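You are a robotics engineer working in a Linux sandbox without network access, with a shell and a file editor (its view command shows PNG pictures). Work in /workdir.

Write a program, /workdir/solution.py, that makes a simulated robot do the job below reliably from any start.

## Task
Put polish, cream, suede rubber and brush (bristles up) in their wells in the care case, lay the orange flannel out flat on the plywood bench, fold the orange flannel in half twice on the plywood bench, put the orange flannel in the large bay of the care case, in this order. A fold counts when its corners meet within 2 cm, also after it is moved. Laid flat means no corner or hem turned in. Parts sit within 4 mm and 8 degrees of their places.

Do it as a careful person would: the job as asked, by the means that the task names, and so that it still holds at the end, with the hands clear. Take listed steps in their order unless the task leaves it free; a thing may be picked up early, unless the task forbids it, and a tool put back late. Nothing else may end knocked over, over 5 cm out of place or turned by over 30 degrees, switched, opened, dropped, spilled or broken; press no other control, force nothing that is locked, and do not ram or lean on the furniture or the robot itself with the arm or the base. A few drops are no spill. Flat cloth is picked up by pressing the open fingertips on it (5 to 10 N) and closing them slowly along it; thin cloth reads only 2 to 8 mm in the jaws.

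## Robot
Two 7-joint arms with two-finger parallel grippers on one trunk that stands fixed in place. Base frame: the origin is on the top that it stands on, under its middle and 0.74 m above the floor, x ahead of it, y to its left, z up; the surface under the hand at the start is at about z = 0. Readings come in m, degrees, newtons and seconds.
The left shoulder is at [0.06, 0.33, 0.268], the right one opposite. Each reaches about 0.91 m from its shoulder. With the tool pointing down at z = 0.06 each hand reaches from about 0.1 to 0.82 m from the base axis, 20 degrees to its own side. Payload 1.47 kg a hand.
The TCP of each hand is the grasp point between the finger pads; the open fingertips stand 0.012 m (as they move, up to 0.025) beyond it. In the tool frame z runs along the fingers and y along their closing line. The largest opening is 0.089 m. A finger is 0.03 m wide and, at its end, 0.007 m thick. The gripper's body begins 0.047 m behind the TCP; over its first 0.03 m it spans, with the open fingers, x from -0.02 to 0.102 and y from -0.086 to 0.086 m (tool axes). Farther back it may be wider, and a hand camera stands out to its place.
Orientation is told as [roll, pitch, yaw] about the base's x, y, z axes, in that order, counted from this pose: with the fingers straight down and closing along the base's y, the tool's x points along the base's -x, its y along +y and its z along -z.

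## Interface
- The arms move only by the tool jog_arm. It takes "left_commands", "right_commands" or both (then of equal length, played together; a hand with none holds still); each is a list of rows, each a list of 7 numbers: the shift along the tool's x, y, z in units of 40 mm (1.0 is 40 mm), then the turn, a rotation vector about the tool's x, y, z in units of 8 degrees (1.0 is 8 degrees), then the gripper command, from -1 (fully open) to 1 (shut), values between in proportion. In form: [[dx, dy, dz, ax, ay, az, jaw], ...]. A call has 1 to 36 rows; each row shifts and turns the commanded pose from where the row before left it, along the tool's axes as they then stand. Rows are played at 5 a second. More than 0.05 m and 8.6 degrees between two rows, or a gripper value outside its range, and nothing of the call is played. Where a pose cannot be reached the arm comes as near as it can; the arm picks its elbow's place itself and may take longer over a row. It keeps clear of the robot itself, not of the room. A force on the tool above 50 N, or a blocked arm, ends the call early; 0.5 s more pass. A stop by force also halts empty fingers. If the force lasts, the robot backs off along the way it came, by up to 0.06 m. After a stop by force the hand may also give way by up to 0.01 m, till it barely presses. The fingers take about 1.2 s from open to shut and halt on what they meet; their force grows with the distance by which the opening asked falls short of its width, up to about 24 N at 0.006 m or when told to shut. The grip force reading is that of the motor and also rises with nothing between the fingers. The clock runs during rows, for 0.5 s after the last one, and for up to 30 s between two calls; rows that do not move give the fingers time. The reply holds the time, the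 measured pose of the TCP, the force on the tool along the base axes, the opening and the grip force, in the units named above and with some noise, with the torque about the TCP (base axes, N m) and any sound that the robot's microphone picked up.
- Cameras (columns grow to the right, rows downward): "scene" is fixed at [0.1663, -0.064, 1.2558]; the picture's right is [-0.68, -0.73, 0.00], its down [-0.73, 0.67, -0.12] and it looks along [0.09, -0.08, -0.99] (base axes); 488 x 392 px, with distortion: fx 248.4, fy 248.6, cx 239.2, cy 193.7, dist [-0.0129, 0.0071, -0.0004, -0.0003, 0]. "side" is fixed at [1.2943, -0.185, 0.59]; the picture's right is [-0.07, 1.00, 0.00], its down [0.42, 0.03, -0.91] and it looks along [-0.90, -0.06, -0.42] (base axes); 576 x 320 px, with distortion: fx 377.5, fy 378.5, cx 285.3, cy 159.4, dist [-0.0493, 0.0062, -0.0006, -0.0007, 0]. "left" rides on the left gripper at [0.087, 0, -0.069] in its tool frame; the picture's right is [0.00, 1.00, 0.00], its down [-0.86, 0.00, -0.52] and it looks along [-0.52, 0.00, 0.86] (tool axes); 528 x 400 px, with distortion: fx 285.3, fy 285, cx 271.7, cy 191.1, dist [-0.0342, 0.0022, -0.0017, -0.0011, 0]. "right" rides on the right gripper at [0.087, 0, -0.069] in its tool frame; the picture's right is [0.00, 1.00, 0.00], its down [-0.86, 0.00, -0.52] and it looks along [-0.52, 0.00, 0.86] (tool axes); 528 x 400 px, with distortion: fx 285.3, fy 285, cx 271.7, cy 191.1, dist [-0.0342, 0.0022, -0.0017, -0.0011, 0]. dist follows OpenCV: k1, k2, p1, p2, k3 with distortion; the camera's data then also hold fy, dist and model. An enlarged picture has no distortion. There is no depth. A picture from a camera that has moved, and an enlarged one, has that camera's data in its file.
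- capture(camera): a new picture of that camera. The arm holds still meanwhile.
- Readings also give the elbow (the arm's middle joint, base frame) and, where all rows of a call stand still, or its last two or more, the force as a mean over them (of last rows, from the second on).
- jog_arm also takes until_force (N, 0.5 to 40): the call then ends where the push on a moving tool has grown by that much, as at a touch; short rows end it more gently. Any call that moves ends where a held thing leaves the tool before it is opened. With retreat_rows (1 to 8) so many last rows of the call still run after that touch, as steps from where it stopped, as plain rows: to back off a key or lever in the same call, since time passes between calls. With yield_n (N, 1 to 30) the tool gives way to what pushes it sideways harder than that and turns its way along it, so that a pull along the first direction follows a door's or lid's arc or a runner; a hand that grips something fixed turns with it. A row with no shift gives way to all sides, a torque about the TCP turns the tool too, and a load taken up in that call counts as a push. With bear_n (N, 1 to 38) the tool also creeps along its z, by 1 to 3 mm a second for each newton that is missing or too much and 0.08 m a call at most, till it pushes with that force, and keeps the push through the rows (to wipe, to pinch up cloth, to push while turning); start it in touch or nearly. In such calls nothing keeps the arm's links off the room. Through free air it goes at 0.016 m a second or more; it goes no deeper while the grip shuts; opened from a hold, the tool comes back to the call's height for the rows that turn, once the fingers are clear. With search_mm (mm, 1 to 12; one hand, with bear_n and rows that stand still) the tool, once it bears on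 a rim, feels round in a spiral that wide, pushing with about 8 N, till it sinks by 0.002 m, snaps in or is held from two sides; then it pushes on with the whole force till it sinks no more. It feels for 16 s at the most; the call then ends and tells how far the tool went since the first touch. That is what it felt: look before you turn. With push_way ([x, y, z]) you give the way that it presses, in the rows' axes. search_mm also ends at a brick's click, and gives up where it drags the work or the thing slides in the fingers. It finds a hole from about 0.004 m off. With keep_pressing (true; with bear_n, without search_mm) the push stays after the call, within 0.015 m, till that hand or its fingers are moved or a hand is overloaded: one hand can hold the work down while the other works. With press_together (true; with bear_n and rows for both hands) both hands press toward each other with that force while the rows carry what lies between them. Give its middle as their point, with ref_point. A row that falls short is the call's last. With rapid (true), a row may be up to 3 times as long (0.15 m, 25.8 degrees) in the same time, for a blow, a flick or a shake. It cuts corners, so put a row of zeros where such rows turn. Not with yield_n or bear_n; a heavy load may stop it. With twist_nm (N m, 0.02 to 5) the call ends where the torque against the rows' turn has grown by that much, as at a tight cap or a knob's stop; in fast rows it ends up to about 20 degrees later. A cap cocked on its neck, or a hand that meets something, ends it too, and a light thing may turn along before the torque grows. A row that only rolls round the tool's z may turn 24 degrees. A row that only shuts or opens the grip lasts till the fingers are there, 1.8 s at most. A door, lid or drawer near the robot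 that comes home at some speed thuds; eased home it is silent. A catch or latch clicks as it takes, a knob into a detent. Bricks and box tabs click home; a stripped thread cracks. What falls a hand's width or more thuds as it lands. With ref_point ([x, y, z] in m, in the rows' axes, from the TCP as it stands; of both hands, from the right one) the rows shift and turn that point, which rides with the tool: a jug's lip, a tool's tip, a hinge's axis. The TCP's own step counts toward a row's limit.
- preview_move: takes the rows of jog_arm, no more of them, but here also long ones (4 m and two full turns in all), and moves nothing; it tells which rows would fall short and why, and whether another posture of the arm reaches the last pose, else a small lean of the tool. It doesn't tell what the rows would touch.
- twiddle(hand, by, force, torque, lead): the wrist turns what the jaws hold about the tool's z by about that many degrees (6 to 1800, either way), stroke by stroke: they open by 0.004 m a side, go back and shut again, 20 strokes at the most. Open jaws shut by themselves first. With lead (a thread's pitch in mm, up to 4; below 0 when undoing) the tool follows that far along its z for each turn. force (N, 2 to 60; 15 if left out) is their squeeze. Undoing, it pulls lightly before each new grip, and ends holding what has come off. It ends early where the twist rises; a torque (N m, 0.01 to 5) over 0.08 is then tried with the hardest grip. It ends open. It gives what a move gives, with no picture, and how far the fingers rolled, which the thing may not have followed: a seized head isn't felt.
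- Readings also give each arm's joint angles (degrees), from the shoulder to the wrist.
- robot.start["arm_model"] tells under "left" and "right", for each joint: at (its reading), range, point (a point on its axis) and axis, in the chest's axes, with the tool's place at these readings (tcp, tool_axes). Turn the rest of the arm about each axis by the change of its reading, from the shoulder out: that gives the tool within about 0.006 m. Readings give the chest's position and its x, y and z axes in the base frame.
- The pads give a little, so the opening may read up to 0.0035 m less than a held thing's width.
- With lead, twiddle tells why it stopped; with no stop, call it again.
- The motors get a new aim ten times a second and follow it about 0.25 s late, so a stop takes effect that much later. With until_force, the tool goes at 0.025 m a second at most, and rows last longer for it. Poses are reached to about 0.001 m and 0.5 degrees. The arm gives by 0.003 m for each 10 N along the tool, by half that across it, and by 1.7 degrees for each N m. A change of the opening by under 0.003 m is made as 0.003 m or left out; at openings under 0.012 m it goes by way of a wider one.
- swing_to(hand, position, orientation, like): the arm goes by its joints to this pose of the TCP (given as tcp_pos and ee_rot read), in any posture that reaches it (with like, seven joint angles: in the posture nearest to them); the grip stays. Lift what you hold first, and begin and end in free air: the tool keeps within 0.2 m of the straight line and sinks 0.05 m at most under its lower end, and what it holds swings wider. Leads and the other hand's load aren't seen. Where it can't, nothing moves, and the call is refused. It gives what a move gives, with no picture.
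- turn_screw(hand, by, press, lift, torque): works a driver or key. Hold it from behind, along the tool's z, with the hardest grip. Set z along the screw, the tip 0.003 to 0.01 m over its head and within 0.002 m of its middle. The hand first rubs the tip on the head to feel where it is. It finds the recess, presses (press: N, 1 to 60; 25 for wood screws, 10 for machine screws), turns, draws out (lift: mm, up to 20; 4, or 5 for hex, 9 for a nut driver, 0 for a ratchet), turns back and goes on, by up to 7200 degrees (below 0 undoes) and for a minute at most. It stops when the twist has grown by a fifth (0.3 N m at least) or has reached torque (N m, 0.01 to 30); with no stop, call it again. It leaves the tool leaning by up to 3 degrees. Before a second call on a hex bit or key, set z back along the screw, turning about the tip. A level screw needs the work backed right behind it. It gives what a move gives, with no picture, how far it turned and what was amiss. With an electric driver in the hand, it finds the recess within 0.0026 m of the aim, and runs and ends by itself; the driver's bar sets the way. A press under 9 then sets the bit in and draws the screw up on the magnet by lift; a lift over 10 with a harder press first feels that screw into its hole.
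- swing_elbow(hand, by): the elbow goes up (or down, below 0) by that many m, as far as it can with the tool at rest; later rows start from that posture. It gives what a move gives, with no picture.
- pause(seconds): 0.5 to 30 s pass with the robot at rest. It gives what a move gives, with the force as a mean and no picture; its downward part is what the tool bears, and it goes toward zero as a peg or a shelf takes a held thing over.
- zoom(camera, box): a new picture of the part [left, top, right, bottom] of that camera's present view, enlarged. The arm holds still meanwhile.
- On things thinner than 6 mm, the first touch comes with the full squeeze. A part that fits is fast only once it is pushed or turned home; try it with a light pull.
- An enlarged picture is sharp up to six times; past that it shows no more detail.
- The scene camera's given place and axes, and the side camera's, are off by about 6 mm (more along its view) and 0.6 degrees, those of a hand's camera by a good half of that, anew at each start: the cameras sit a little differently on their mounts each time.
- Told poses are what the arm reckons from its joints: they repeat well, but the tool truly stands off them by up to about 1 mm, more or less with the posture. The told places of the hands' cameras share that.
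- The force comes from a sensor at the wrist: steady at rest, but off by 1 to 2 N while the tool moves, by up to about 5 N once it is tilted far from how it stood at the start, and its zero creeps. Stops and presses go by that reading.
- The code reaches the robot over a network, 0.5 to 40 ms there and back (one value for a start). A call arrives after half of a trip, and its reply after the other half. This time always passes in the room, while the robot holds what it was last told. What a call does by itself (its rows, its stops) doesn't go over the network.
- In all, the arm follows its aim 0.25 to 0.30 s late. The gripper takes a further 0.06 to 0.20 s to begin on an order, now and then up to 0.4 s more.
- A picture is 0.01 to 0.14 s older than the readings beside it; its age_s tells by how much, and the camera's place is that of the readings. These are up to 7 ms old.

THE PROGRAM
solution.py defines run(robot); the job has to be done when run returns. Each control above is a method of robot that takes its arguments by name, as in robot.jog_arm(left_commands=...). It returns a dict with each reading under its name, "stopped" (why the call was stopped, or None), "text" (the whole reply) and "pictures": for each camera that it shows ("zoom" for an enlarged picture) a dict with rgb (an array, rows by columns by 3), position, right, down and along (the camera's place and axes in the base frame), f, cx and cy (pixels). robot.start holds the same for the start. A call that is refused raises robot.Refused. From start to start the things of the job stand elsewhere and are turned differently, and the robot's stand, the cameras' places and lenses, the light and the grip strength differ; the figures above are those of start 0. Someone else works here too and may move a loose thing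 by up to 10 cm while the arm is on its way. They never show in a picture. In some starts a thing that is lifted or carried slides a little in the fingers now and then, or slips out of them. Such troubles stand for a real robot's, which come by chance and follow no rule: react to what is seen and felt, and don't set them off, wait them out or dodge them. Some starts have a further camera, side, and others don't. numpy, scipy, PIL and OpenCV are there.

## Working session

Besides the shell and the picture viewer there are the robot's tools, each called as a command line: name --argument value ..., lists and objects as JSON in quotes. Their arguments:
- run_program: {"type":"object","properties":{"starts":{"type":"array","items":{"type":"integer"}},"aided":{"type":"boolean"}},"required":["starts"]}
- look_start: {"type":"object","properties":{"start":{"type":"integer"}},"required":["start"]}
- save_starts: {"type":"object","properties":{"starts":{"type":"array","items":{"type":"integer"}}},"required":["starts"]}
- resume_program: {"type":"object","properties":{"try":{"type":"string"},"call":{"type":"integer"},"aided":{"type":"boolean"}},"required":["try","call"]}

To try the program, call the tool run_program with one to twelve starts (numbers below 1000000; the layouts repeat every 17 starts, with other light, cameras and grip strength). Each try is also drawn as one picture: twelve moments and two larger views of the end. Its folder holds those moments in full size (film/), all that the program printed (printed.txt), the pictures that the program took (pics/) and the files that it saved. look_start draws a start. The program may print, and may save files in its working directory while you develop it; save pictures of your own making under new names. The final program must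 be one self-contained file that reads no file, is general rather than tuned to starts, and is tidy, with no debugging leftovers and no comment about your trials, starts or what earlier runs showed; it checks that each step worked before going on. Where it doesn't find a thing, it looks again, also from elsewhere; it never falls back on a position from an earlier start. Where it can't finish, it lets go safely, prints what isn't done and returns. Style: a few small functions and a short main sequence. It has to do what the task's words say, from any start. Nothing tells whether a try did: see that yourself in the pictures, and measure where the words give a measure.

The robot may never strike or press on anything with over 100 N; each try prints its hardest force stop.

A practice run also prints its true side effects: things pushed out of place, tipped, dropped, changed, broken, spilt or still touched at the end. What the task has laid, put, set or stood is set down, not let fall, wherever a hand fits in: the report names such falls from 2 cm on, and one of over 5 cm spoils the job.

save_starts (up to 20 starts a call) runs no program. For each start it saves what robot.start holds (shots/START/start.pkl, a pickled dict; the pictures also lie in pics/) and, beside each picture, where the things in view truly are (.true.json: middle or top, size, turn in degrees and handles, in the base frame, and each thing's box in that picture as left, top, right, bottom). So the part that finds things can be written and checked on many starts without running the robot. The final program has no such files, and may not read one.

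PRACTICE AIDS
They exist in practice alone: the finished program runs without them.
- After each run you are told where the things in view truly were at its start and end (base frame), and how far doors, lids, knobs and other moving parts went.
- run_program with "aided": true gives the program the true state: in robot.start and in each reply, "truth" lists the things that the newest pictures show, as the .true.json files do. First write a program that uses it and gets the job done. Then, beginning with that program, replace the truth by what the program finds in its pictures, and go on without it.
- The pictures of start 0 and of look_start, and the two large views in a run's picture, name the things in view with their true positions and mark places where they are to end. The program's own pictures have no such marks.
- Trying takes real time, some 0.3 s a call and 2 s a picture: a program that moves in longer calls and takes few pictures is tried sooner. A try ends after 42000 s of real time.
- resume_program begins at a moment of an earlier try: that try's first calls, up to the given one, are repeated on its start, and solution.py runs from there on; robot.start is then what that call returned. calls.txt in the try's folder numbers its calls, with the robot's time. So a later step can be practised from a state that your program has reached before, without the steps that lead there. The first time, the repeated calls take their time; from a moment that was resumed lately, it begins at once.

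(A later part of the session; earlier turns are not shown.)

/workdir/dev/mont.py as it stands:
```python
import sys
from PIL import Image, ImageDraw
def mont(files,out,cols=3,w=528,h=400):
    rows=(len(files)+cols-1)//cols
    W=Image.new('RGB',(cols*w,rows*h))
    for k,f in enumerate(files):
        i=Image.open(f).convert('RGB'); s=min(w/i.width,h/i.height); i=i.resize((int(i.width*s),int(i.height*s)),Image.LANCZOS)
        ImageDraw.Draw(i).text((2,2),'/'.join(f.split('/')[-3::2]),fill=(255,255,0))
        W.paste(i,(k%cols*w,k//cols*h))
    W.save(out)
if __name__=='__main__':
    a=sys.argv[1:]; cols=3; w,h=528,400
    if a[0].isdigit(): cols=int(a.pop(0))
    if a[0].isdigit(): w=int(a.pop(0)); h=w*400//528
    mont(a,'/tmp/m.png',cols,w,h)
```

View /tmp/m.png

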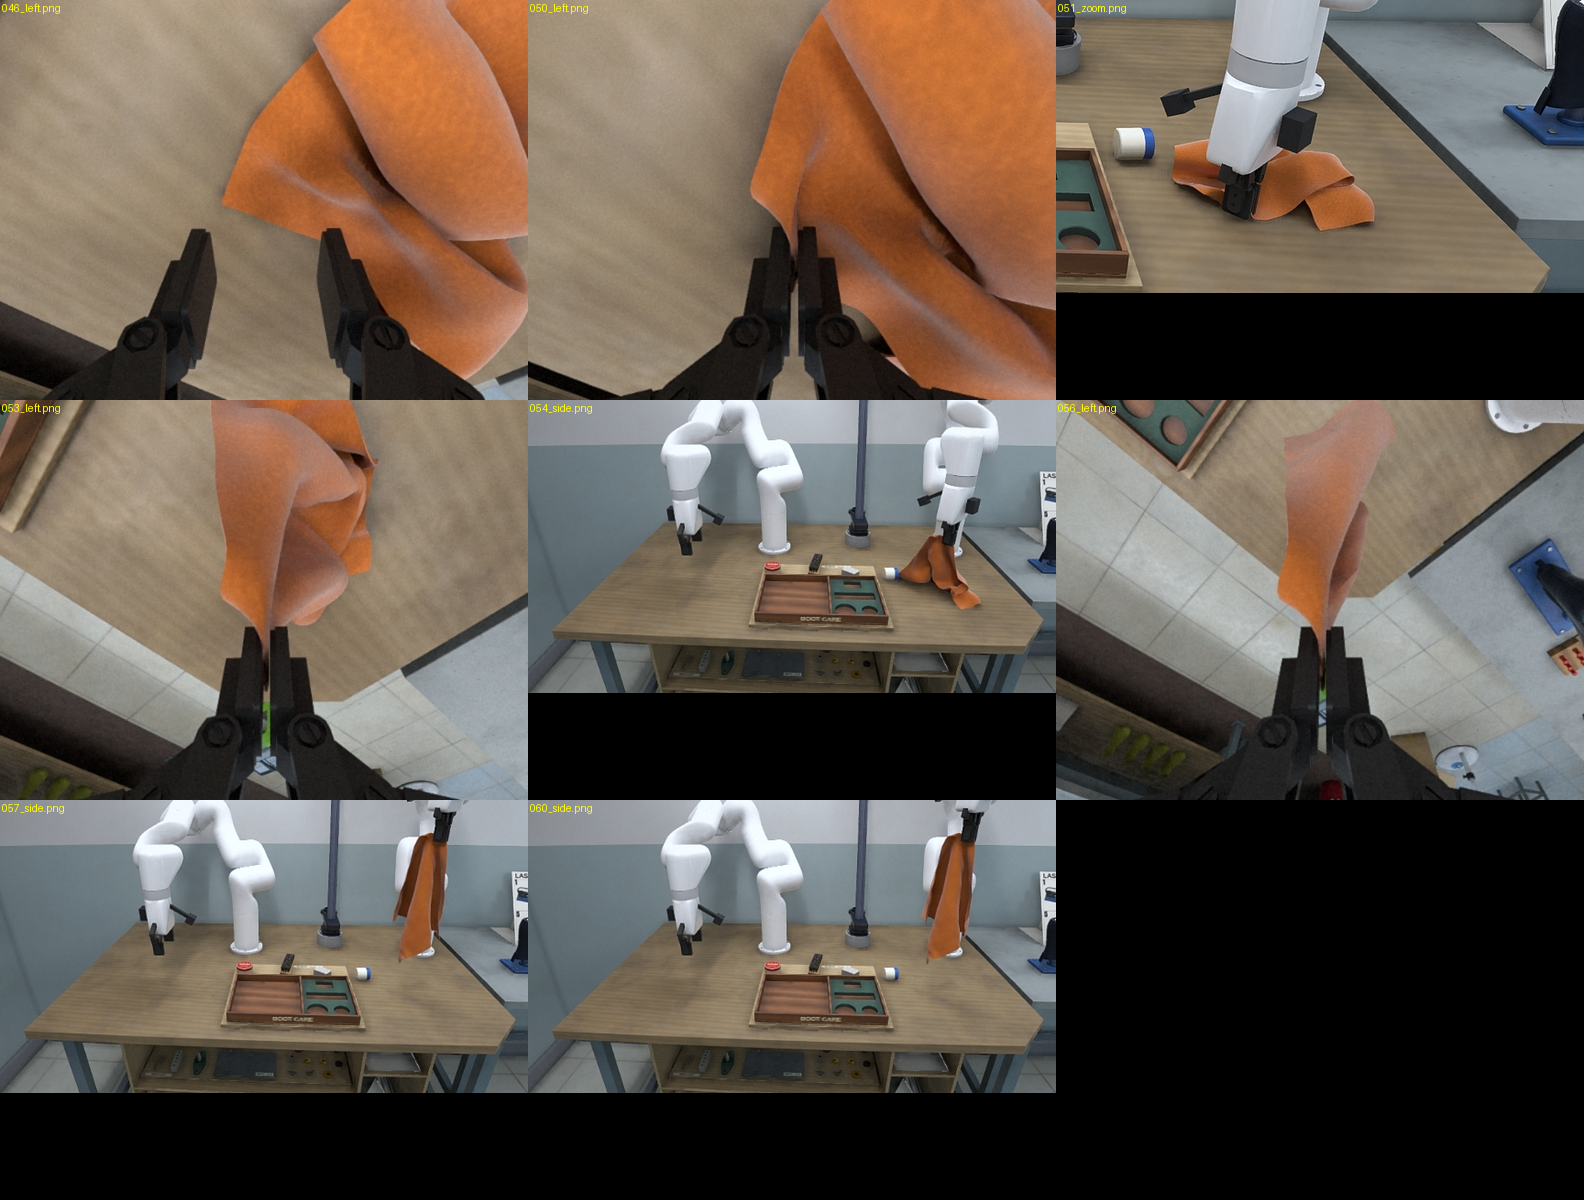

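```bash
cd /workdir; cat > dev/lib1.py <<'E'
import numpy as np, cv2, pickle, json
from scipy.spatial.transform import Rotation as Rot
np.set_printoptions(precision=4, suppress=True, linewidth=200)
DOWN = np.diag([-1.0, 1.0, -1.0])
OPEN = 0.0887
SIDE = {'left': 1, 'right': -1}
def unit(v): v=np.asarray(v,float); return v/np.linalg.norm(v)
def heading(a): a=np.radians(a); return np.array([np.cos(a),np.sin(a),0.])
def bearing(v): return np.degrees(np.arctan2(v[1],v[0]))
def wrap(a,period=360): return (a+period/2)%period-period/2
def tip_out(w): return np.interp(w,[0,.018,.036,.053,.071,OPEN],[.0248,.0256,.0249,.0226,.0189,.0124])
def axes(p): return (Rot.from_rotvec([p[4],p[5],0],degrees=True)*Rot.from_euler('z',p[3],degrees=True)).as_matrix()@DOWN
def pose(xyz,yaw,w=OPEN,lean=0,toward=0):
    """lean: fingers point off the vertical by so many degrees, toward that bearing."""
    t=lean*heading(toward-90)
    return np.array([*xyz,yaw,t[0],t[1],w],float)
def to_pose(xyz,R,w,near):
    z=R[:,2]; ax=np.cross([0,0,-1.],z); s=np.linalg.norm(ax)
    t=ax/s*np.degrees(np.arctan2(s,-z[2])) if s>1e-9 else np.zeros(3)
    M=Rot.from_rotvec(-t,degrees=True).as_matrix()@R@DOWN
    return np.array([*xyz,near+wrap(bearing(M[:,0])-near),t[0],t[1],w])
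class Bot:
    def __init__(s, robot):
        s.r = robot; s.last = robot.start; s.cmd={}
        for h in SIDE:
            j=s.last[h+'_joint angles']; p=s.last[h+'_tcp_pos']
            az=bearing([p[0]-.06,p[1]-.33*SIDE[h]])
            w=s.last[h+'_grip_width']
            s.cmd[h]=np.array([0,0,0,az+SIDE[h]*(180+j[6]),0,0,w if w>0.007 else 0]); s.cmd[h]=s.measured(h)
    def measured(s,h):
        R=Rot.from_euler('xyz',s.last[h+'_ee_rot'],degrees=True).as_matrix()@DOWN
        return to_pose(s.last[h+'_tcp_pos'],R,s.cmd[h][6],s.cmd[h][3])
    def rows(s,way,step=0.04,turn=8.0,rest=0):
        n=len(next(iter(way.values()))); cur={h:s.cmd[h] for h in way}; path={h:[cur[h]] for h in way}
        for i in range(n):
            k=1
            for h in way:
                d=way[h][i]-cur[h]
                k=max(k,int(np.ceil(max(np.linalg.norm(d[:3])/step,np.linalg.norm(d[3:6])/turn)-1e-6)))
            for h in way:
                path[h]+=list(np.linspace(cur[h],way[h][i],k+1)[1:]); cur[h]=way[h][i]
        out={}
        for h in way:
            P=path[h]+[path[h][-1]]*rest; out[h]=[]
            for a,b in zip(P,P[1:]):
                A=axes(a)
                out[h].append([float(v) for v in (*(A.T@(b[:3]-a[:3])/.04),*(Rot.from_matrix(A.T@axes(b)).as_rotvec(degrees=True)/8),np.clip(1-2*b[6]/OPEN,-1,1))])
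        return out
    def move(s,way,step=0.04,rest=0,turn=8.0,**kw):
        way={h:np.atleast_2d(np.array(w,float)) for h,w in way.items()}
        rows=s.rows(way,step,turn,rest); n=len(next(iter(rows.values())))
        for i in range(0,n,36):
            s.last=s.r.jog_arm(**{h+'_commands':r[i:i+36] for h,r in rows.items()},**kw)
            if s.last['stopped']: break
        ok=not s.last['stopped']
        if not ok and 'until_force' not in kw: print('STOP',s.last['stopped'])
        for h in way:
            s.cmd[h]=way[h][-1].copy(); m=s.measured(h); e=m-s.cmd[h]
            far=np.linalg.norm(e[:3])>0.005 or np.linalg.norm(e[3:6])>2.5
            if far and ok and not kw: print('SHORT',h,e,s.last['text'][:300].split('clock')[0])
            if far: s.cmd[h]=m
            elif kw: s.cmd[h][:3]=m[:3]
        return ok
    def show(s,h,tag=''):
        r=s.last; print(tag,h,'t',r['clock'],'pose',s.measured(h)[:6],'F',r[h+'_ft_force'],'w',r[h+'_grip_width'],r[h+'_gripper_force'],'J',r[h+'_joint angles'])
    def shot(s,cam,box=None):
        r=s.r.capture(camera=cam) if box is None else s.r.zoom(camera=cam,box=[int(v) for v in box])
        s.truth={t['name']:t for t in r.get('truth',[])}
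        return r['pictures'][cam if box is None else 'zoom']
def cam_pose(at,yaw,height,tilt=20):
    """tool pose with the fingers leaning back so that the camera looks down on `at`."""
    p=pose([0,0,0],yaw,OPEN,tilt,yaw+180); R=axes(p)
    look=R@unit([-np.sin(np.radians(20)),0,np.cos(np.radians(20))])
    cam=np.array([at[0],at[1],0])+look*height/look[2]
    p[:3]=cam-R@[0.087,0,-0.069]; return p
E
cat > dev/e3.py <<'E'
def run(robot):
    b=Bot(robot); T={t['name']:t for t in robot.start['truth']}
    case=np.array(T['wooden care case']['centre']); fl=np.array(T['orange flannel']['centre'])
    data=[]
    def shot(h,tag,box=None):
        p=b.shot(h,box); data.append((tag,h,p,b.measured(h),b.truth))
    b.move({'left':cam_pose(fl,90,0.36),'right':cam_pose([case[0]-0.12,case[1]+0.05],-90,0.42)},rest=2)
    for h in SIDE: b.show(h); print(b.measured(h)-b.cmd[h])
    shot('left','cloth',[132,20,412,240]); shot('right','wide')
    well=case+[0,0.1,0]
    b.move({'left':cam_pose([case[0]-0.17,0.12],120,0.42),'right':cam_pose(well,-100,0.28)},rest=2)
    for h in SIDE: b.show(h); print(b.measured(h)-b.cmd[h])
    shot('left','wide'); shot('right','well')
    b.move({'right':cam_pose(well,-180,0.24,5)},rest=2); b.show('right'); shot('right','well')
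    b.move({'right':cam_pose(well,-20,0.24,0)},rest=2); b.show('right'); shot('right','well')
    pickle.dump((data,T),open('survey.pkl','wb'))
E
cat dev/lib1.py dev/e3.py > solution.py
```

```text
(no output)
```

run_program --starts '[0,1,2,3,4,5]' --aided true

```text
start 0: the program ran to its end; ended at 14 s after 10 calls; force stops 0; side effects: none; picture: runs/004_start0/film.png
truly, at the start (base frame, m): red polish tin middle [0.272, -0.315, 0.025], turned 90.0 degrees; blue cream jar middle [0.285, 0.074, 0.02], turned -176.0 degrees; shoe brush middle [0.247, -0.17, 0.028], turned 169.0 degrees; grey suede rubber middle [0.292, -0.058, 0.024], turned -130.0 degrees; orange flannel middle [0.347, 0.228, 0.019], its own corners [[0.432, 0.246, 0.001], [0.34, 0.307, 0.001], [0.243, 0.209, 0.011], [0.421, 0.149, 0.005]], 28% lying open; plywood bench top [0.202, -0.21, 0.0], turned 90.0 degrees; large bay of the care case top [0.442, -0.233, 0.017], turned 90.0 degrees; wooden care case middle [0.442, -0.16, 0.027], turned 90.0 degrees; care kit board middle [0.387, -0.16, 0.006], turned 90.0 degrees
truly, at the end (base frame, m): red polish tin middle [0.272, -0.315, 0.025], turned 90.0 degrees; blue cream jar middle [0.285, 0.074, 0.02], turned -176.0 degrees; shoe brush middle [0.247, -0.17, 0.028], turned 169.0 degrees; grey suede rubber middle [0.292, -0.058, 0.024], turned -130.0 degrees; orange flannel middle [0.347, 0.228, 0.019], its own corners [[0.432, 0.246, 0.001], [0.34, 0.307, 0.001], [0.243, 0.209, 0.011], [0.421, 0.149, 0.005]], 28% lying open; plywood bench top [0.202, -0.21, 0.0], turned 90.0 degrees; large bay of the care case top [0.442, -0.233, 0.017], turned 90.0 degrees; wooden care case middle [0.442, -0.16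, 0.027], turned 90.0 degrees; care kit board middle [0.387, -0.16, 0.006], turned 90.0 degrees
truly, parts that move: far heel margin turns from 0 (shut) to 80 (open) degrees: 74.5 at the start, 74.5 to 74.5 on the way, 74.5 at the end
 left t 3.4 pose [  0.3464   0.2864   0.2657  90.1175 -19.8998  -0.1368] F [0.2, 0.1, -0.2] w 0.0887 0.0 J [-12.2, -37.6, 4.3, 144.8, 23.0, 76.8, -104.8]
[-0.0006  0.0002  0.0003  0.1175  0.1002 -0.1368  0.    ]
 right t 3.4 pose [  0.3218  -0.1683   0.3253 -89.9822  20.2      0.1021] F [0.1, 0.0, 0.0] w 0.0887 0.0 J [46.9, -44.8, -20.4, 140.1, 3.2, 72.4, -59.9]
[-0.0002 -0.0001 -0.0001  0.0178  0.2     0.1021  0.    ]
STOP stopped in row 4 (left hand): the arm was blocked (upper arm on something outside); the commanded pose is now the measured one
 left t 5.5 pose [  0.3117   0.2329   0.2904 104.3327 -18.601   -4.3552] F [0.0, 0.0, -0.2] w 0.0887 0.0 J [-11.6, -51.5, 11.8, 148.5, 28.5, 80.4, -84.1]
[0. 0. 0. 0. 0. 0. 0.]
 right t 5.5 pose [  0.3737  -0.1436   0.2597 -94.4305  19.671   -1.1389] F [0.0, 0.2, 0.1] w 0.0887 0.0 J [48.5, -31.8, -23.9, 142.8, 5.6, 56.8, -61.4]
[0. 0. 0. 0. 0. 0. 0.]
 right t 8.6 pose [   0.4264   -0.0595    0.1637 -179.9955    0.1001   -5.1   ] F [0.2, 0.0, 0.1] w 0.0887 0.0 J [38.2, -0.9, -0.7, 130.3, -4.2, 46.6, 40.4]
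 right t 13.8 pose [  0.4423  -0.0602   0.1706 -20.4003  -0.1983  -0.2463] F [0.0, -0.4, 0.0] w 0.0887 0.0 J [33.3, 3.3, 2.1, 122.9, -0.5, 53.6, -124.0]

start 1: the program ran to its end; ended at 19 s after 10 calls; force stops 0; side effects: none; picture: runs/004_start1/film.png
truly, at the start (base frame, m): red polish tin middle [0.222, -0.365, 0.025], turned 90.0 degrees; blue cream jar middle [0.134, -0.107, 0.021], turned 119.0 degrees; shoe brush middle [0.153, -0.213, 0.026], turned 161.0 degrees; grey suede rubber middle [0.153, 0.005, 0.012], turned 36.0 degrees; orange flannel middle [0.257, 0.154, 0.018], its own corners [[0.348, 0.184, 0.013], [0.241, 0.222, 0.001], [0.165, 0.089, 0.001], [0.339, 0.09, 0.002]], 26% lying open; plywood bench top [0.152, -0.26, 0.0], turned 90.0 degrees; large bay of the care case top [0.392, -0.282, 0.017], turned 90.0 degrees; wooden care case middle [0.392, -0.21, 0.027], turned 90.0 degrees; care kit board middle [0.337, -0.21, 0.006], turned 90.0 degrees
truly, at the end (base frame, m): red polish tin middle [0.222, -0.365, 0.025], turned 90.0 degrees; blue cream jar middle [0.134, -0.107, 0.021], turned 119.0 degrees; shoe brush middle [0.153, -0.213, 0.026], turned 161.0 degrees; grey suede rubber middle [0.153, 0.005, 0.012], turned 36.0 degrees; orange flannel middle [0.257, 0.154, 0.018], its own corners [[0.348, 0.184, 0.013], [0.241, 0.222, 0.001], [0.165, 0.089, 0.001], [0.339, 0.09, 0.002]], 26% lying open; plywood bench top [0.152, -0.26, 0.0], turned 90.0 degrees; large bay of the care case top [0.392, -0.282, 0.017], turned 90.0 degrees; wooden care case middle [0.392, -0.21, 0.027], turned 90.0 degrees; care kit board middle [0.337, -0.21, 0.006], turned 90.0 degrees; near heel margin middle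 [0.166, 0.623, 0.186], turned to 77.1 degrees (shut 0.0, open 80.0)
truly, parts that move: near heel margin turns from 0 (shut) to 80 (open) degrees: 77.1 at the start, 77.1 to 77.1 on the way, 77.1 at the end; far heel margin turns from 0 (shut) to 80 (open) degrees: 74.5 at the start, 74.5 to 74.5 on the way, 74.5 at the end
 left t 7.8 pose [  0.2567   0.2121   0.2651  89.5177 -20.1001   0.0733] F [-0.4, -0.8, 0.7] w 0.0887 0.1 J [22.1, -60.4, -7.6, 157.7, 12.8, 76.5, -74.8]
[-0.0003 -0.0001 -0.0003 -0.4823 -0.1001  0.0733  0.    ]
 right t 7.8 pose [  0.2719  -0.2184   0.325  -89.9     19.8      0.0346] F [0.2, -0.5, -0.1] w 0.0887 0.1 J [15.8, -54.3, -4.6, 145.4, 15.6, 84.5, -78.0]
[-0.0001 -0.0002 -0.0004  0.1    -0.2     0.0346  0.    ]
STOP stopped in row 4 (left hand): the arm was blocked (upper arm on something outside); the commanded pose is now the measured one
 left t 10.2 pose [  0.2311   0.1939   0.2904 102.9    -19.1053  -4.3757] F [-0.8, -0.2, 0.3] w 0.0887 0.0 J [25.4, -68.5, -2.3, 157.4, 13.6, 79.3, -54.0]
[0. 0. 0. 0. 0. 0. 0.]
 right t 10.2 pose [  0.319   -0.1967   0.2662 -94.2302  19.7745  -1.0776] F [0.1, -0.4, 0.0] w 0.0887 0.0 J [15.2, -44.3, -1.6, 150.4, 19.1, 68.9, -78.0]
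[0. 0. 0. 0. 0. 0. 0.]
 right t 13.6 pose [   0.3748   -0.1094    0.1642 -179.9045   -0.0911   -5.2002] F [-0.3, -0.3, -0.2] w 0.0887 0.1 J [-6.9, -19.4, 42.5, 144.0, 13.7, 47.1, 25.3]
 right t 18.7 pose [  0.3909  -0.1098   0.171  -19.9998   0.1537  -0.1624] F [0.0, -0.2, -0.1] w 0.0887 0.1 J [14.4, -10.2, 18.7, 137.4, 4.2, 52.2, -129.7]

start 2: the program ran to its end; ended at 19 s after 10 calls; force stops 0; side effects: none; picture: runs/004_start2/film.png
truly, at the start (base frame, m): red polish tin middle [0.222, -0.315, 0.025], turned 90.0 degrees; blue cream jar middle [0.214, 0.078, 0.021], turned -174.0 degrees; shoe brush middle [0.222, -0.195, 0.028], turned 90.0 degrees; grey suede rubber middle [0.129, -0.071, 0.012], turned 142.0 degrees; orange flannel middle [0.283, 0.155, 0.016], its own corners [[0.351, 0.185, 0.001], [0.253, 0.227, 0.002], [0.185, 0.129, 0.01], [0.363, 0.089, 0.006]], 30% lying open; plywood bench top [0.152, -0.21, 0.0], turned 90.0 degrees; large bay of the care case top [0.392, -0.233, 0.017], turned 90.0 degrees; wooden care case middle [0.392, -0.16, 0.027], turned 90.0 degrees; care kit board middle [0.337, -0.16, 0.006], turned 90.0 degrees
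truly, at the end (base frame, m): red polish tin middle [0.222, -0.315, 0.025], turned 90.0 degrees; blue cream jar middle [0.214, 0.078, 0.021], turned -174.0 degrees; shoe brush middle [0.222, -0.195, 0.028], turned 90.0 degrees; grey suede rubber middle [0.129, -0.071, 0.012], turned 142.0 degrees; orange flannel middle [0.283, 0.155, 0.016], its own corners [[0.351, 0.185, 0.001], [0.253, 0.227, 0.002], [0.185, 0.129, 0.01], [0.363, 0.089, 0.006]], 30% lying open; plywood bench top [0.152, -0.21, 0.0], turned 90.0 degrees; large bay of the care case top [0.392, -0.233, 0.017], turned 90.0 degrees; wooden care case middle [0.392, -0.16, 0.027], turned 90.0 degrees; care kit board middle [0.337, -0.16, 0.006], turned 90.0 degrees
 left t 7.8 pose [  0.2824   0.2132   0.2652  90.1824 -20.0002   0.0322] F [-0.3, -0.3, 0.3] w 0.0888 0.1 J [10.6, -52.9, -0.5, 154.4, 19.9, 75.7, -84.0]
[-0.0006  0.     -0.0002  0.1824 -0.0002  0.0322  0.    ]
 right t 7.8 pose [  0.2714  -0.1681   0.3253 -89.9     19.9      0.0347] F [0.1, -1.0, 0.1] w 0.0888 0.1 J [40.4, -53.2, -11.8, 145.5, 7.5, 76.4, -58.8]
[-0.0006  0.0001 -0.0001  0.1    -0.1     0.0347  0.    ]
STOP stopped in row 4 (left hand): the arm was blocked (upper arm on something outside); the commanded pose is now the measured one
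 left t 10.1 pose [  0.2561   0.1944   0.2911 103.0831 -18.7234  -4.2525] F [-0.3, -0.3, 0.2] w 0.0888 0.1 J [8.1, -62.3, 6.6, 154.2, 23.6, 80.4, -67.8]
[0. 0. 0. 0. 0. 0. 0.]
 right t 10.1 pose [  0.3204  -0.1456   0.2646 -93.8482  19.5752  -1.0279] F [-0.1, -1.4, 0.3] w 0.0888 0.0 J [40.6, -41.6, -13.6, 149.5, 8.5, 60.8, -60.1]
[0. 0. 0. 0. 0. 0. 0.]
 right t 13.5 pose [   0.3755   -0.06      0.163  -180.204    -0.1162   -4.5996] F [-0.1, -0.3, 0.1] w 0.0888 0.0 J [23.5, -8.1, 18.1, 137.7, -0.9, 46.6, 42.4]
 right t 18.6 pose [  0.3918  -0.06     0.1699 -20.2      0.0938  -0.0345] F [0.0, -0.1, 0.2] w 0.0888 0.0 J [30.7, -3.9, 8.4, 131.4, 0.8, 52.4, -121.3]

start 3: the program ran to its end; ended at 19 s after 10 calls; force stops 0; side effects: none; picture: runs/004_start3/film.png
truly, at the start (base frame, m): red polish tin middle [0.222, -0.315, 0.025], turned 90.0 degrees; blue cream jar middle [0.247, 0.051, 0.021], turned 90.0 degrees; shoe brush middle [0.222, -0.195, 0.028], turned 90.0 degrees; grey suede rubber middle [0.209, -0.022, 0.024], turned -93.0 degrees; orange flannel middle [0.318, 0.18, 0.018], its own corners [[0.406, 0.188, 0.001], [0.308, 0.244, 0.002], [0.21, 0.181, 0.002], [0.386, 0.085, 0.002]], 28% lying open; plywood bench top [0.152, -0.21, 0.0], turned 90.0 degrees; large bay of the care case top [0.392, -0.232, 0.017], turned 90.0 degrees; wooden care case middle [0.392, -0.16, 0.027], turned 90.0 degrees; care kit board middle [0.337, -0.16, 0.006], turned 90.0 degrees
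truly, at the end (base frame, m): red polish tin middle [0.222, -0.315, 0.025], turned 90.0 degrees; blue cream jar middle [0.247, 0.051, 0.021], turned 90.0 degrees; shoe brush middle [0.222, -0.195, 0.028], turned 90.0 degrees; grey suede rubber middle [0.209, -0.022, 0.024], turned -93.0 degrees; orange flannel middle [0.318, 0.18, 0.018], its own corners [[0.406, 0.188, 0.001], [0.308, 0.244, 0.002], [0.21, 0.181, 0.002], [0.386, 0.085, 0.002]], 28% lying open; large bay of the care case top [0.392, -0.232, 0.017], turned 90.0 degrees; wooden care case middle [0.392, -0.16, 0.027], turned 90.0 degrees; care kit board middle [0.337, -0.16, 0.006], turned 90.0 degrees
 left t 7.8 pose [  0.3176   0.2376   0.2651  89.9175 -19.8001  -0.0675] F [0.2, -0.1, 0.1] w 0.0888 0.0 J [8.3, -44.9, -3.7, 150.1, 17.9, 73.4, -89.3]
[-0.0004 -0.0006 -0.0003 -0.0825  0.1999 -0.0675  0.    ]
 right t 7.8 pose [  0.2723  -0.1683   0.3253 -89.8824  19.9998   0.137 ] F [-0.8, -0.5, -0.1] w 0.0888 0.0 J [37.7, -52.6, -10.4, 145.3, 9.2, 76.7, -60.9]
[ 0.0003 -0.0001 -0.0001  0.1176 -0.0002  0.137   0.    ]
STOP stopped in row 5 (left hand): the arm was blocked (upper arm on something outside); the commanded pose is now the measured one
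 left t 10.3 pose [  0.2623   0.2016   0.2948 106.8168 -18.2553  -5.618 ] F [0.2, -0.2, -0.1] w 0.0888 0.0 J [5.5, -62.5, 7.1, 153.8, 23.6, 80.5, -66.2]
[0. 0. 0. 0. 0. 0. 0.]
 right t 10.3 pose [  0.3339  -0.1392   0.2484 -95.3127  19.7596  -1.3555] F [-0.8, -0.5, 0.0] w 0.0888 0.0 J [38.2, -37.3, -11.9, 149.9, 11.5, 56.6, -62.1]
[0. 0. 0. 0. 0. 0. 0.]
 right t 13.4 pose [   0.3755   -0.0593    0.164  -180.1      -0.0093   -5.3   ] F [0.1, -0.3, -0.4] w 0.0888 0.1 J [21.5, -8.6, 20.3, 138.1, -0.7, 46.1, 42.3]
 right t 18.6 pose [  0.3923  -0.0599   0.171  -19.8999   0.06    -0.1281] F [-0.1, 0.1, -0.2] w 0.0888 0.1 J [29.2, -3.9, 9.8, 131.3, 0.8, 52.5, -121.6]

start 4: the program ran to its end; ended at 19 s after 10 calls; force stops 0; side effects: none; picture: runs/004_start4/film.png
truly, at the start (base frame, m): red polish tin middle [0.222, -0.315, 0.025], turned 90.0 degrees; blue cream jar middle [0.148, 0.053, 0.021], turned -117.0 degrees; shoe brush middle [0.222, -0.195, 0.028], turned 90.0 degrees; grey suede rubber middle [0.155, -0.044, 0.021], turned 163.0 degrees; orange flannel middle [0.32, 0.152, 0.016], its own corners [[0.392, 0.196, 0.001], [0.285, 0.228, 0.002], [0.223, 0.127, 0.023], [0.443, 0.113, 0.003]], 33% lying open; plywood bench top [0.152, -0.21, 0.0], turned 90.0 degrees; large bay of the care case top [0.392, -0.232, 0.017], turned 90.0 degrees; wooden care case middle [0.392, -0.16, 0.027], turned 90.0 degrees; care kit board middle [0.337, -0.16, 0.006], turned 90.0 degrees
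truly, at the end (base frame, m): red polish tin middle [0.222, -0.315, 0.025], turned 90.0 degrees; blue cream jar middle [0.148, 0.053, 0.021], turned -117.0 degrees; shoe brush middle [0.222, -0.195, 0.028], turned 90.0 degrees; grey suede rubber middle [0.155, -0.044, 0.021], turned 163.0 degrees; orange flannel middle [0.32, 0.152, 0.016], its own corners [[0.392, 0.196, 0.001], [0.285, 0.228, 0.002], [0.223, 0.127, 0.023], [0.443, 0.113, 0.003]], 33% lying open; plywood bench top [0.152, -0.21, 0.0], turned 90.0 degrees; large bay of the care case top [0.392, -0.232, 0.017], turned 90.0 degrees; wooden care case middle [0.392, -0.16, 0.027], turned 90.0 degrees; care kit board middle [0.337, -0.16, 0.006], turned 90.0 degrees
 left t 7.8 pose [  0.32     0.2097   0.265   90.0824 -20.0001   0.0672] F [-0.1, 0.0, -0.1] w 0.0888 0.0 J [-10.7, -45.1, 15.3, 148.5, 31.6, 77.5, -97.2]
[ 0.     -0.0005 -0.0004  0.0824 -0.0001  0.0672  0.    ]
 right t 7.8 pose [  0.2721  -0.1688   0.3257 -89.9     19.8      0.0346] F [-0.2, -0.2, -0.3] w 0.0888 0.1 J [19.6, -51.3, 0.9, 144.6, 19.6, 80.3, -72.2]
[ 0.0001 -0.0006  0.0003  0.1    -0.2     0.0346  0.    ]
STOP stopped in row 5 (left hand): the arm was blocked (upper arm on something outside); the commanded pose is now the measured one
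 left t 10.4 pose [  0.2538   0.1862   0.3011 108.9487 -18.4425  -6.0268] F [0.0, 0.0, -0.2] w 0.0888 0.0 J [-11.0, -67.4, 17.8, 151.9, 35.2, 89.0, -73.2]
[0. 0. 0. 0. 0. 0. 0.]
 right t 10.4 pose [  0.3405  -0.1369   0.2383 -96.1127  19.7388  -1.6312] F [0.0, -0.2, -0.4] w 0.0888 0.0 J [19.5, -34.4, 4.6, 149.6, 23.9, 57.4, -72.1]
[0. 0. 0. 0. 0. 0. 0.]
 right t 13.7 pose [   0.3757   -0.0605    0.1646 -180.        0.       -4.8   ] F [-0.3, -0.3, -0.3] w 0.0888 0.0 J [-1.1, -10.8, 42.1, 137.7, 5.6, 46.9, 37.0]
 right t 18.9 pose [  0.3918  -0.0604   0.1707 -20.1      0.0687   0.1878] F [0.1, -0.1, -0.3] w 0.0888 0.1 J [12.0, -4.3, 26.7, 131.2, 2.6, 52.8, -122.9]

start 5: the program ran to its end; ended at 18 s after 10 calls; force stops 0; side effects: none; picture: runs/004_start5/film.png
truly, at the start (base frame, m): red polish tin middle [0.222, -0.315, 0.025], turned 90.0 degrees; blue cream jar middle [0.188, -0.003, 0.033], turned -89.0 degrees; shoe brush middle [0.222, -0.195, 0.028], turned 90.0 degrees; grey suede rubber middle [0.152, -0.08, 0.02], turned -146.0 degrees; orange flannel middle [0.249, 0.14, 0.021], its own corners [[0.339, 0.163, 0.001], [0.253, 0.209, 0.002], [0.144, 0.153, 0.001], [0.285, 0.056, 0.004]], 27% lying open; plywood bench top [0.152, -0.21, 0.0], turned 90.0 degrees; large bay of the care case top [0.392, -0.232, 0.017], turned 90.0 degrees; wooden care case middle [0.392, -0.16, 0.027], turned 90.0 degrees; care kit board middle [0.337, -0.16, 0.006], turned 90.0 degrees
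truly, at the end (base frame, m): red polish tin middle [0.222, -0.315, 0.025], turned 90.0 degrees; blue cream jar middle [0.188, -0.003, 0.033], turned -89.0 degrees; shoe brush middle [0.222, -0.195, 0.028], turned 90.0 degrees; grey suede rubber middle [0.152, -0.08, 0.02], turned -146.0 degrees; orange flannel middle [0.249, 0.14, 0.021], its own corners [[0.339, 0.163, 0.001], [0.253, 0.209, 0.002], [0.144, 0.153, 0.001], [0.285, 0.056, 0.004]], 27% lying open; plywood bench top [0.152, -0.21, 0.0], turned 90.0 degrees; large bay of the care case top [0.392, -0.232, 0.017], turned 90.0 degrees; wooden care case middle [0.392, -0.16, 0.027], turned 90.0 degrees; care kit board middle [0.337, -0.16, 0.006], turned 90.0 degrees
 left t 7.8 pose [  0.2491   0.1991   0.265   89.7353 -20.0007  -0.0994] F [0.0, 0.0, 0.3] w 0.089 0.1 J [20.3, -61.1, -3.3, 158.2, 16.4, 76.9, -74.6]
[ 0.0001  0.0009 -0.0004 -0.2647 -0.0007 -0.0994  0.    ]
 right t 7.8 pose [  0.2726  -0.1688   0.3255 -89.8825  19.8998   0.1368] F [0.3, 0.0, 0.1] w 0.089 0.1 J [21.0, -51.1, 0.1, 144.6, 18.9, 79.8, -71.4]
[ 0.0006 -0.0006  0.0001  0.1175 -0.1002  0.1368  0.    ]
STOP stopped in row 4 (left hand): the arm was blocked (upper arm on something outside); the commanded pose is now the measured one
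 left t 9.0 pose [  0.2303   0.1893   0.2857 100.0342 -19.0698  -3.5695] F [0.4, 0.1, 0.1] w 0.089 0.1 J [18.2, -67.6, 2.5, 157.4, 19.3, 80.7, -62.2]
[0. 0. 0. 0. 0. 0. 0.]
 right t 9.0 pose [  0.3102  -0.1506   0.2743 -93.5759  20.1032  -0.584 ] F [0.3, 0.1, -1.5] w 0.089 0.1 J [20.9, -42.8, 1.7, 148.8, 21.2, 67.0, -71.3]
[0. 0. 0. 0. 0. 0. 0.]
 right t 12.5 pose [   0.3776   -0.0596    0.1672 -180.        0.       -5.3   ] F [0.0, 0.0, 0.4] w 0.089 0.0 J [-3.1, -11.4, 44.1, 137.5, 6.1, 46.9, 36.7]
 right t 17.7 pose [  0.3932  -0.06     0.1736 -20.0991   0.016   -0.5383] F [0.0, 0.1, 0.1] w 0.089 0.1 J [10.8, -4.8, 28.0, 131.2, 2.4, 52.6, -122.7]
```

```bash
cd /workdir; ls runs; d=$(ls -d runs/* | tail -1); cat $d/printed.txt | cut -c1-300; ls $d $d/pics/*.png
```

```text
002_start0
003_start0
004_start0
004_start1
004_start2
004_start3
004_start4
004_start5
 left t 7.8 pose [  0.2491   0.1991   0.265   89.7353 -20.0007  -0.0994] F [0.0, 0.0, 0.3] w 0.089 0.1 J [20.3, -61.1, -3.3, 158.2, 16.4, 76.9, -74.6]
[ 0.0001  0.0009 -0.0004 -0.2647 -0.0007 -0.0994  0.    ]
 right t 7.8 pose [  0.2726  -0.1688   0.3255 -89.8825  19.8998   0.1368] F [0.3, 0.0, 0.1] w 0.089 0.1 J [21.0, -51.1, 0.1, 144.6, 18.9, 79.8, -71.4]
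[ 0.0006 -0.0006  0.0001  0.1175 -0.1002  0.1368  0.    ]
STOP stopped in row 4 (left hand): the arm was blocked (upper arm on something outside); the commanded pose is now the measured one
 left t 9.0 pose [  0.2303   0.1893   0.2857 100.0342 -19.0698  -3.5695] F [0.4, 0.1, 0.1] w 0.089 0.1 J [18.2, -67.6, 2.5, 157.4, 19.3, 80.7, -62.2]
[0. 0. 0. 0. 0. 0. 0.]
 right t 9.0 pose [  0.3102  -0.1506   0.2743 -93.5759  20.1032  -0.584 ] F [0.3, 0.1, -1.5] w 0.089 0.1 J [20.9, -42.8, 1.7, 148.8, 21.2, 67.0, -71.3]
[0. 0. 0. 0. 0. 0. 0.]
 right t 12.5 pose [   0.3776   -0.0596    0.1672 -180.        0.       -5.3   ] F [0.0, 0.0, 0.4] w 0.089 0.0 J [-3.1, -11.4, 44.1, 137.5, 6.1, 46.9, 36.7]
 right t 17.7 pose [  0.3932  -0.06     0.1736 -20.0991   0.016   -0.5383] F [0.0, 0.1, 0.1] w 0.089 0.1 J [10.8, -4.8, 28.0, 131.2, 2.4, 52.6, -122.7]
runs/004_start5/pics/000_left.png
runs/004_start5/pics/000_right.png
runs/004_start5/pics/000_scene.png
runs/004_start5/pics/000_side.png
runs/004_start5/pics/003_zoom.png
runs/004_start5/pics/004_right.png
runs/004_start5/pics/006_left.png
runs/004_start5/pics/007_right.png
runs/004_start5/pics/009_right.png
runs/004_start5/pics/012_right.png

runs/004_start5:
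calls.txt
film
film.png
pics
printed.txt
solution.py
survey.pkl
```

```bash
cd /workdir; cat > dev/kin.py <<'E'
import numpy as np, pickle
from scipy.spatial.transform import Rotation as Rot
M=pickle.load(open('/workdir/shots/0/start.pkl','rb'))['arm_model']
def fk(h,q):
    m=M[h]; R=np.eye(3); t=np.zeros(3); pts=[]; ax=[]
    for p,a,q0,qi in zip(m['point'],m['axis'],m['at'],q):
        p=np.array(p); a=np.array(a)/np.linalg.norm(a); pts.append(R@p+t+[0,0,.268]); ax.append(R@a)
        r=Rot.from_rotvec(a*(qi-q0),degrees=True).as_matrix(); t=t+R@(p-r@p); R=R@r
    return R@np.array(m['tcp'])+t+[0,0,.268], R@np.array(m['tool_axes']).T, np.array(pts), np.array(ax)
E
cd dev; python3 - <<'E'
from kin import *
np.set_printoptions(precision=3,suppress=True)
for q,edge in (([-11.6, -51.5, 11.8, 148.5, 28.5, 80.4, -84.1],-.188),([25.4, -68.5, -2.3, 157.4, 13.6, 79.3, -54.0],-.238),([8.1, -62.3, 6.6, 154.2, 23.6, 80.4, -67.8],-.238),([5.5, -62.5, 7.1, 153.8, 23.6, 80.5, -66.2],-.238),([-11.0, -67.4, 17.8, 151.9, 35.2, 89.0, -73.2],-.238),([18.2, -67.6, 2.5, 157.4, 19.3, 80.7, -62.2],-.238)):
    t,R,p,a=fk('left',q); print(t,'j3',p[2],'elbow',p[3],'wrist',p[5],'bench rear',edge, p[3][0]-edge, p[2][0]-edge)
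for h in M: 
    t,R,p,a=fk(h,[0]*7); print(h,t,R,p,a,sep='\n')
E
cd ..; python3 dev/mont.py runs/004_start{0,1,2,3,4,5}/pics/003_zoom.png runs/004_start{1,4,5}/pics/004_right.png
```

```text
[0.312 0.233 0.291] j3 [-0.165  0.284  0.45 ] elbow [-0.131  0.28   0.491] wrist [0.218 0.3   0.522] bench rear -0.188 0.056873726738199765 0.02330358853797823
[0.231 0.194 0.291] j3 [-0.186  0.447  0.375] elbow [-0.168  0.441  0.424] wrist [0.143 0.302 0.508] bench rear -0.238 0.0700100732485881 0.051683310704176644
[0.256 0.194 0.292] j3 [-0.197  0.367  0.404] elbow [-0.174  0.357  0.45 ] wrist [0.163 0.284 0.515] bench rear -0.238 0.0643121465327885 0.04109892853090963
[0.262 0.202 0.295] j3 [-0.199  0.355  0.403] elbow [-0.175  0.346  0.45 ] wrist [0.164 0.286 0.518] bench rear -0.238 0.06261869863245609 0.03923254877139776
[0.254 0.186 0.301] j3 [-0.206  0.278  0.381] elbow [-0.184  0.266  0.427] wrist [0.153 0.26  0.527] bench rear -0.238 0.05437758472034371 0.03239833163215433
[0.23  0.189 0.286] j3 [-0.197  0.415  0.38 ] elbow [-0.179  0.406  0.428] wrist [0.143 0.291 0.507] bench rear -0.238 0.05892687220210452 0.04059861931168798
left
[-0.041  0.33   1.15 ]
[[-1.  0. -0.]
 [-0. -1. -0.]
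 [-0. -0.  1.]]
[[ 0.06   0.33   0.268]
 [ 0.06   0.33   0.268]
 [ 0.06   0.33   0.561]
 [ 0.113  0.33   0.561]
 [ 0.035  0.33   0.903]
 [ 0.035  0.33   0.903]
 [-0.041  0.33   1.   ]]
[[ 0.  0. -1.]
 [-0.  1.  0.]
 [ 0.  0. -1.]
 [-0.  1.  0.]
 [ 0.  0. -1.]
 [-0.  1.  0.]
 [ 0.  0. -1.]]
right
[-0.041 -0.33   1.15 ]
[[-1.  0. -0.]
 [-0. -1.  0.]
 [-0.  0.  1.]]
[[ 0.06  -0.33   0.268]
 [ 0.06  -0.33   0.268]
 [ 0.06  -0.33   0.561]
 [ 0.112 -0.33   0.561]
 [ 0.035 -0.33   0.904]
 [ 0.035 -0.33   0.904]
 [-0.041 -0.33   1.001]]
[[ 0.  0.  1.]
 [-0.  1.  0.]
 [ 0. -0.  1.]
 [-0.  1. -0.]
 [-0. -0.  1.]
 [-0.  1. -0.]
 [-0.  0.  1.]]Traceback (most recent call last):
  File "/workdir/dev/mont.py", line 15, in <module>
    mont(a,'/tmp/m.png',cols,w,h)
    ~~~~^^^^^^^^^^^^^^^^^^^^^^^^^
  File "/workdir/dev/mont.py", line 7, in mont
    i=Image.open(f).convert('RGB'); s=min(w/i.width,h/i.height); i=i.resize((int(i.width*s),int(i.height*s)),Image.LANCZOS)
      ~~~~~~~~~~^^^
    fp = builtins.open(filename, "rb")
FileNotFoundError: [Errno 2] No such file or directory: 'runs/004_start0/pics/003_zoom.png'
```

View /tmp/m.png

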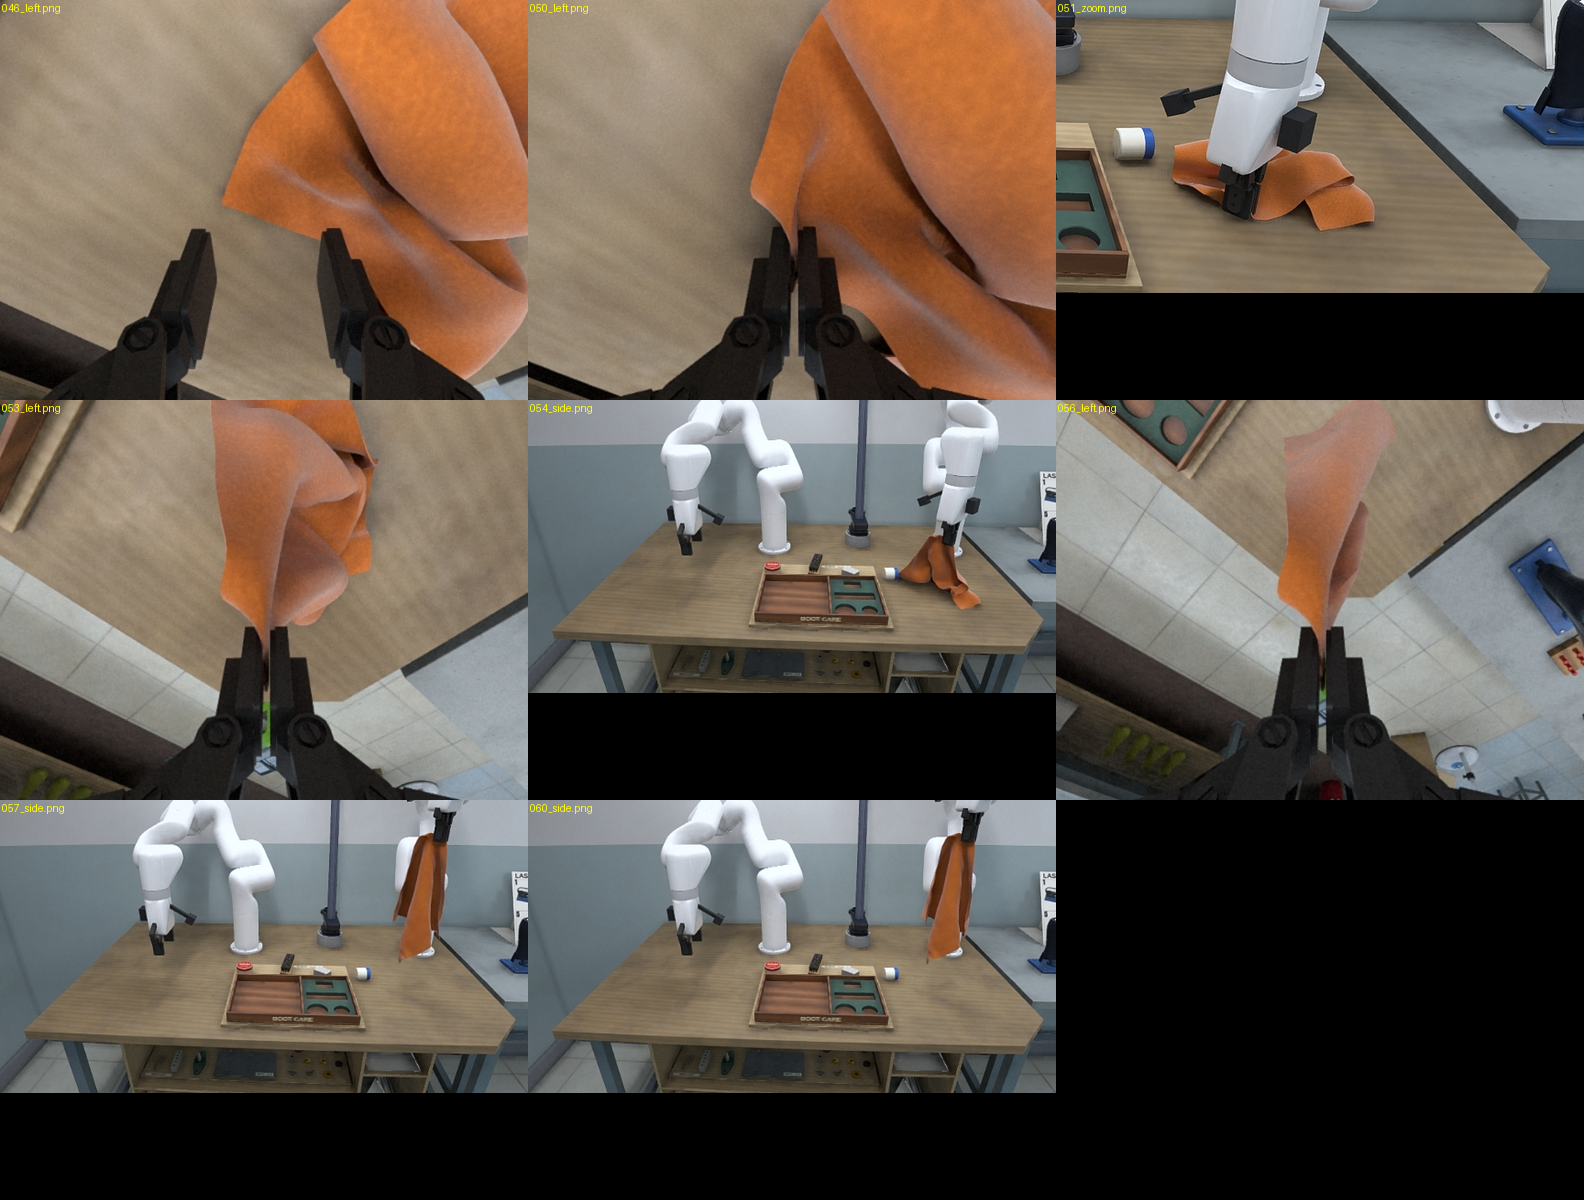

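```bash
cd /workdir; cat >> dev/mont.py <<'E'
E
cat > dev/view.py <<'E'
import numpy as np, cv2
def grid(ims,cols=3,w=528,h=400,out='/tmp/m.png',labels=None):
    rows=(len(ims)+cols-1)//cols; W=np.zeros((rows*h,cols*w,3),np.uint8)
    for k,i in enumerate(ims):
        if i.ndim==2: i=np.dstack([i]*3)
        i=np.clip(i,0,255).astype(np.uint8); s=min(w/i.shape[1],h/i.shape[0]); i=cv2.resize(i,(int(i.shape[1]*s),int(i.shape[0]*s)),interpolation=cv2.INTER_AREA if s<1 else cv2.INTER_LINEAR)
        if labels: cv2.putText(i,str(labels[k]),(3,14),0,0.45,(255,255,0),1)
        W[k//cols*h:k//cols*h+i.shape[0],k%cols*w:k%cols*w+i.shape[1]]=i
    cv2.imwrite(out,W[...,::-1])
E
cd dev; python3 - <<'E'
from view import *; import pickle
D=[pickle.load(open(f'../runs/004_start{s}/survey.pkl','rb'))[0] for s in range(6)]
grid([d[0][2]['rgb'] for d in D]+[D[s][1][2]['rgb'] for s in (1,4,5)])
E
```

```text
(no output)
```

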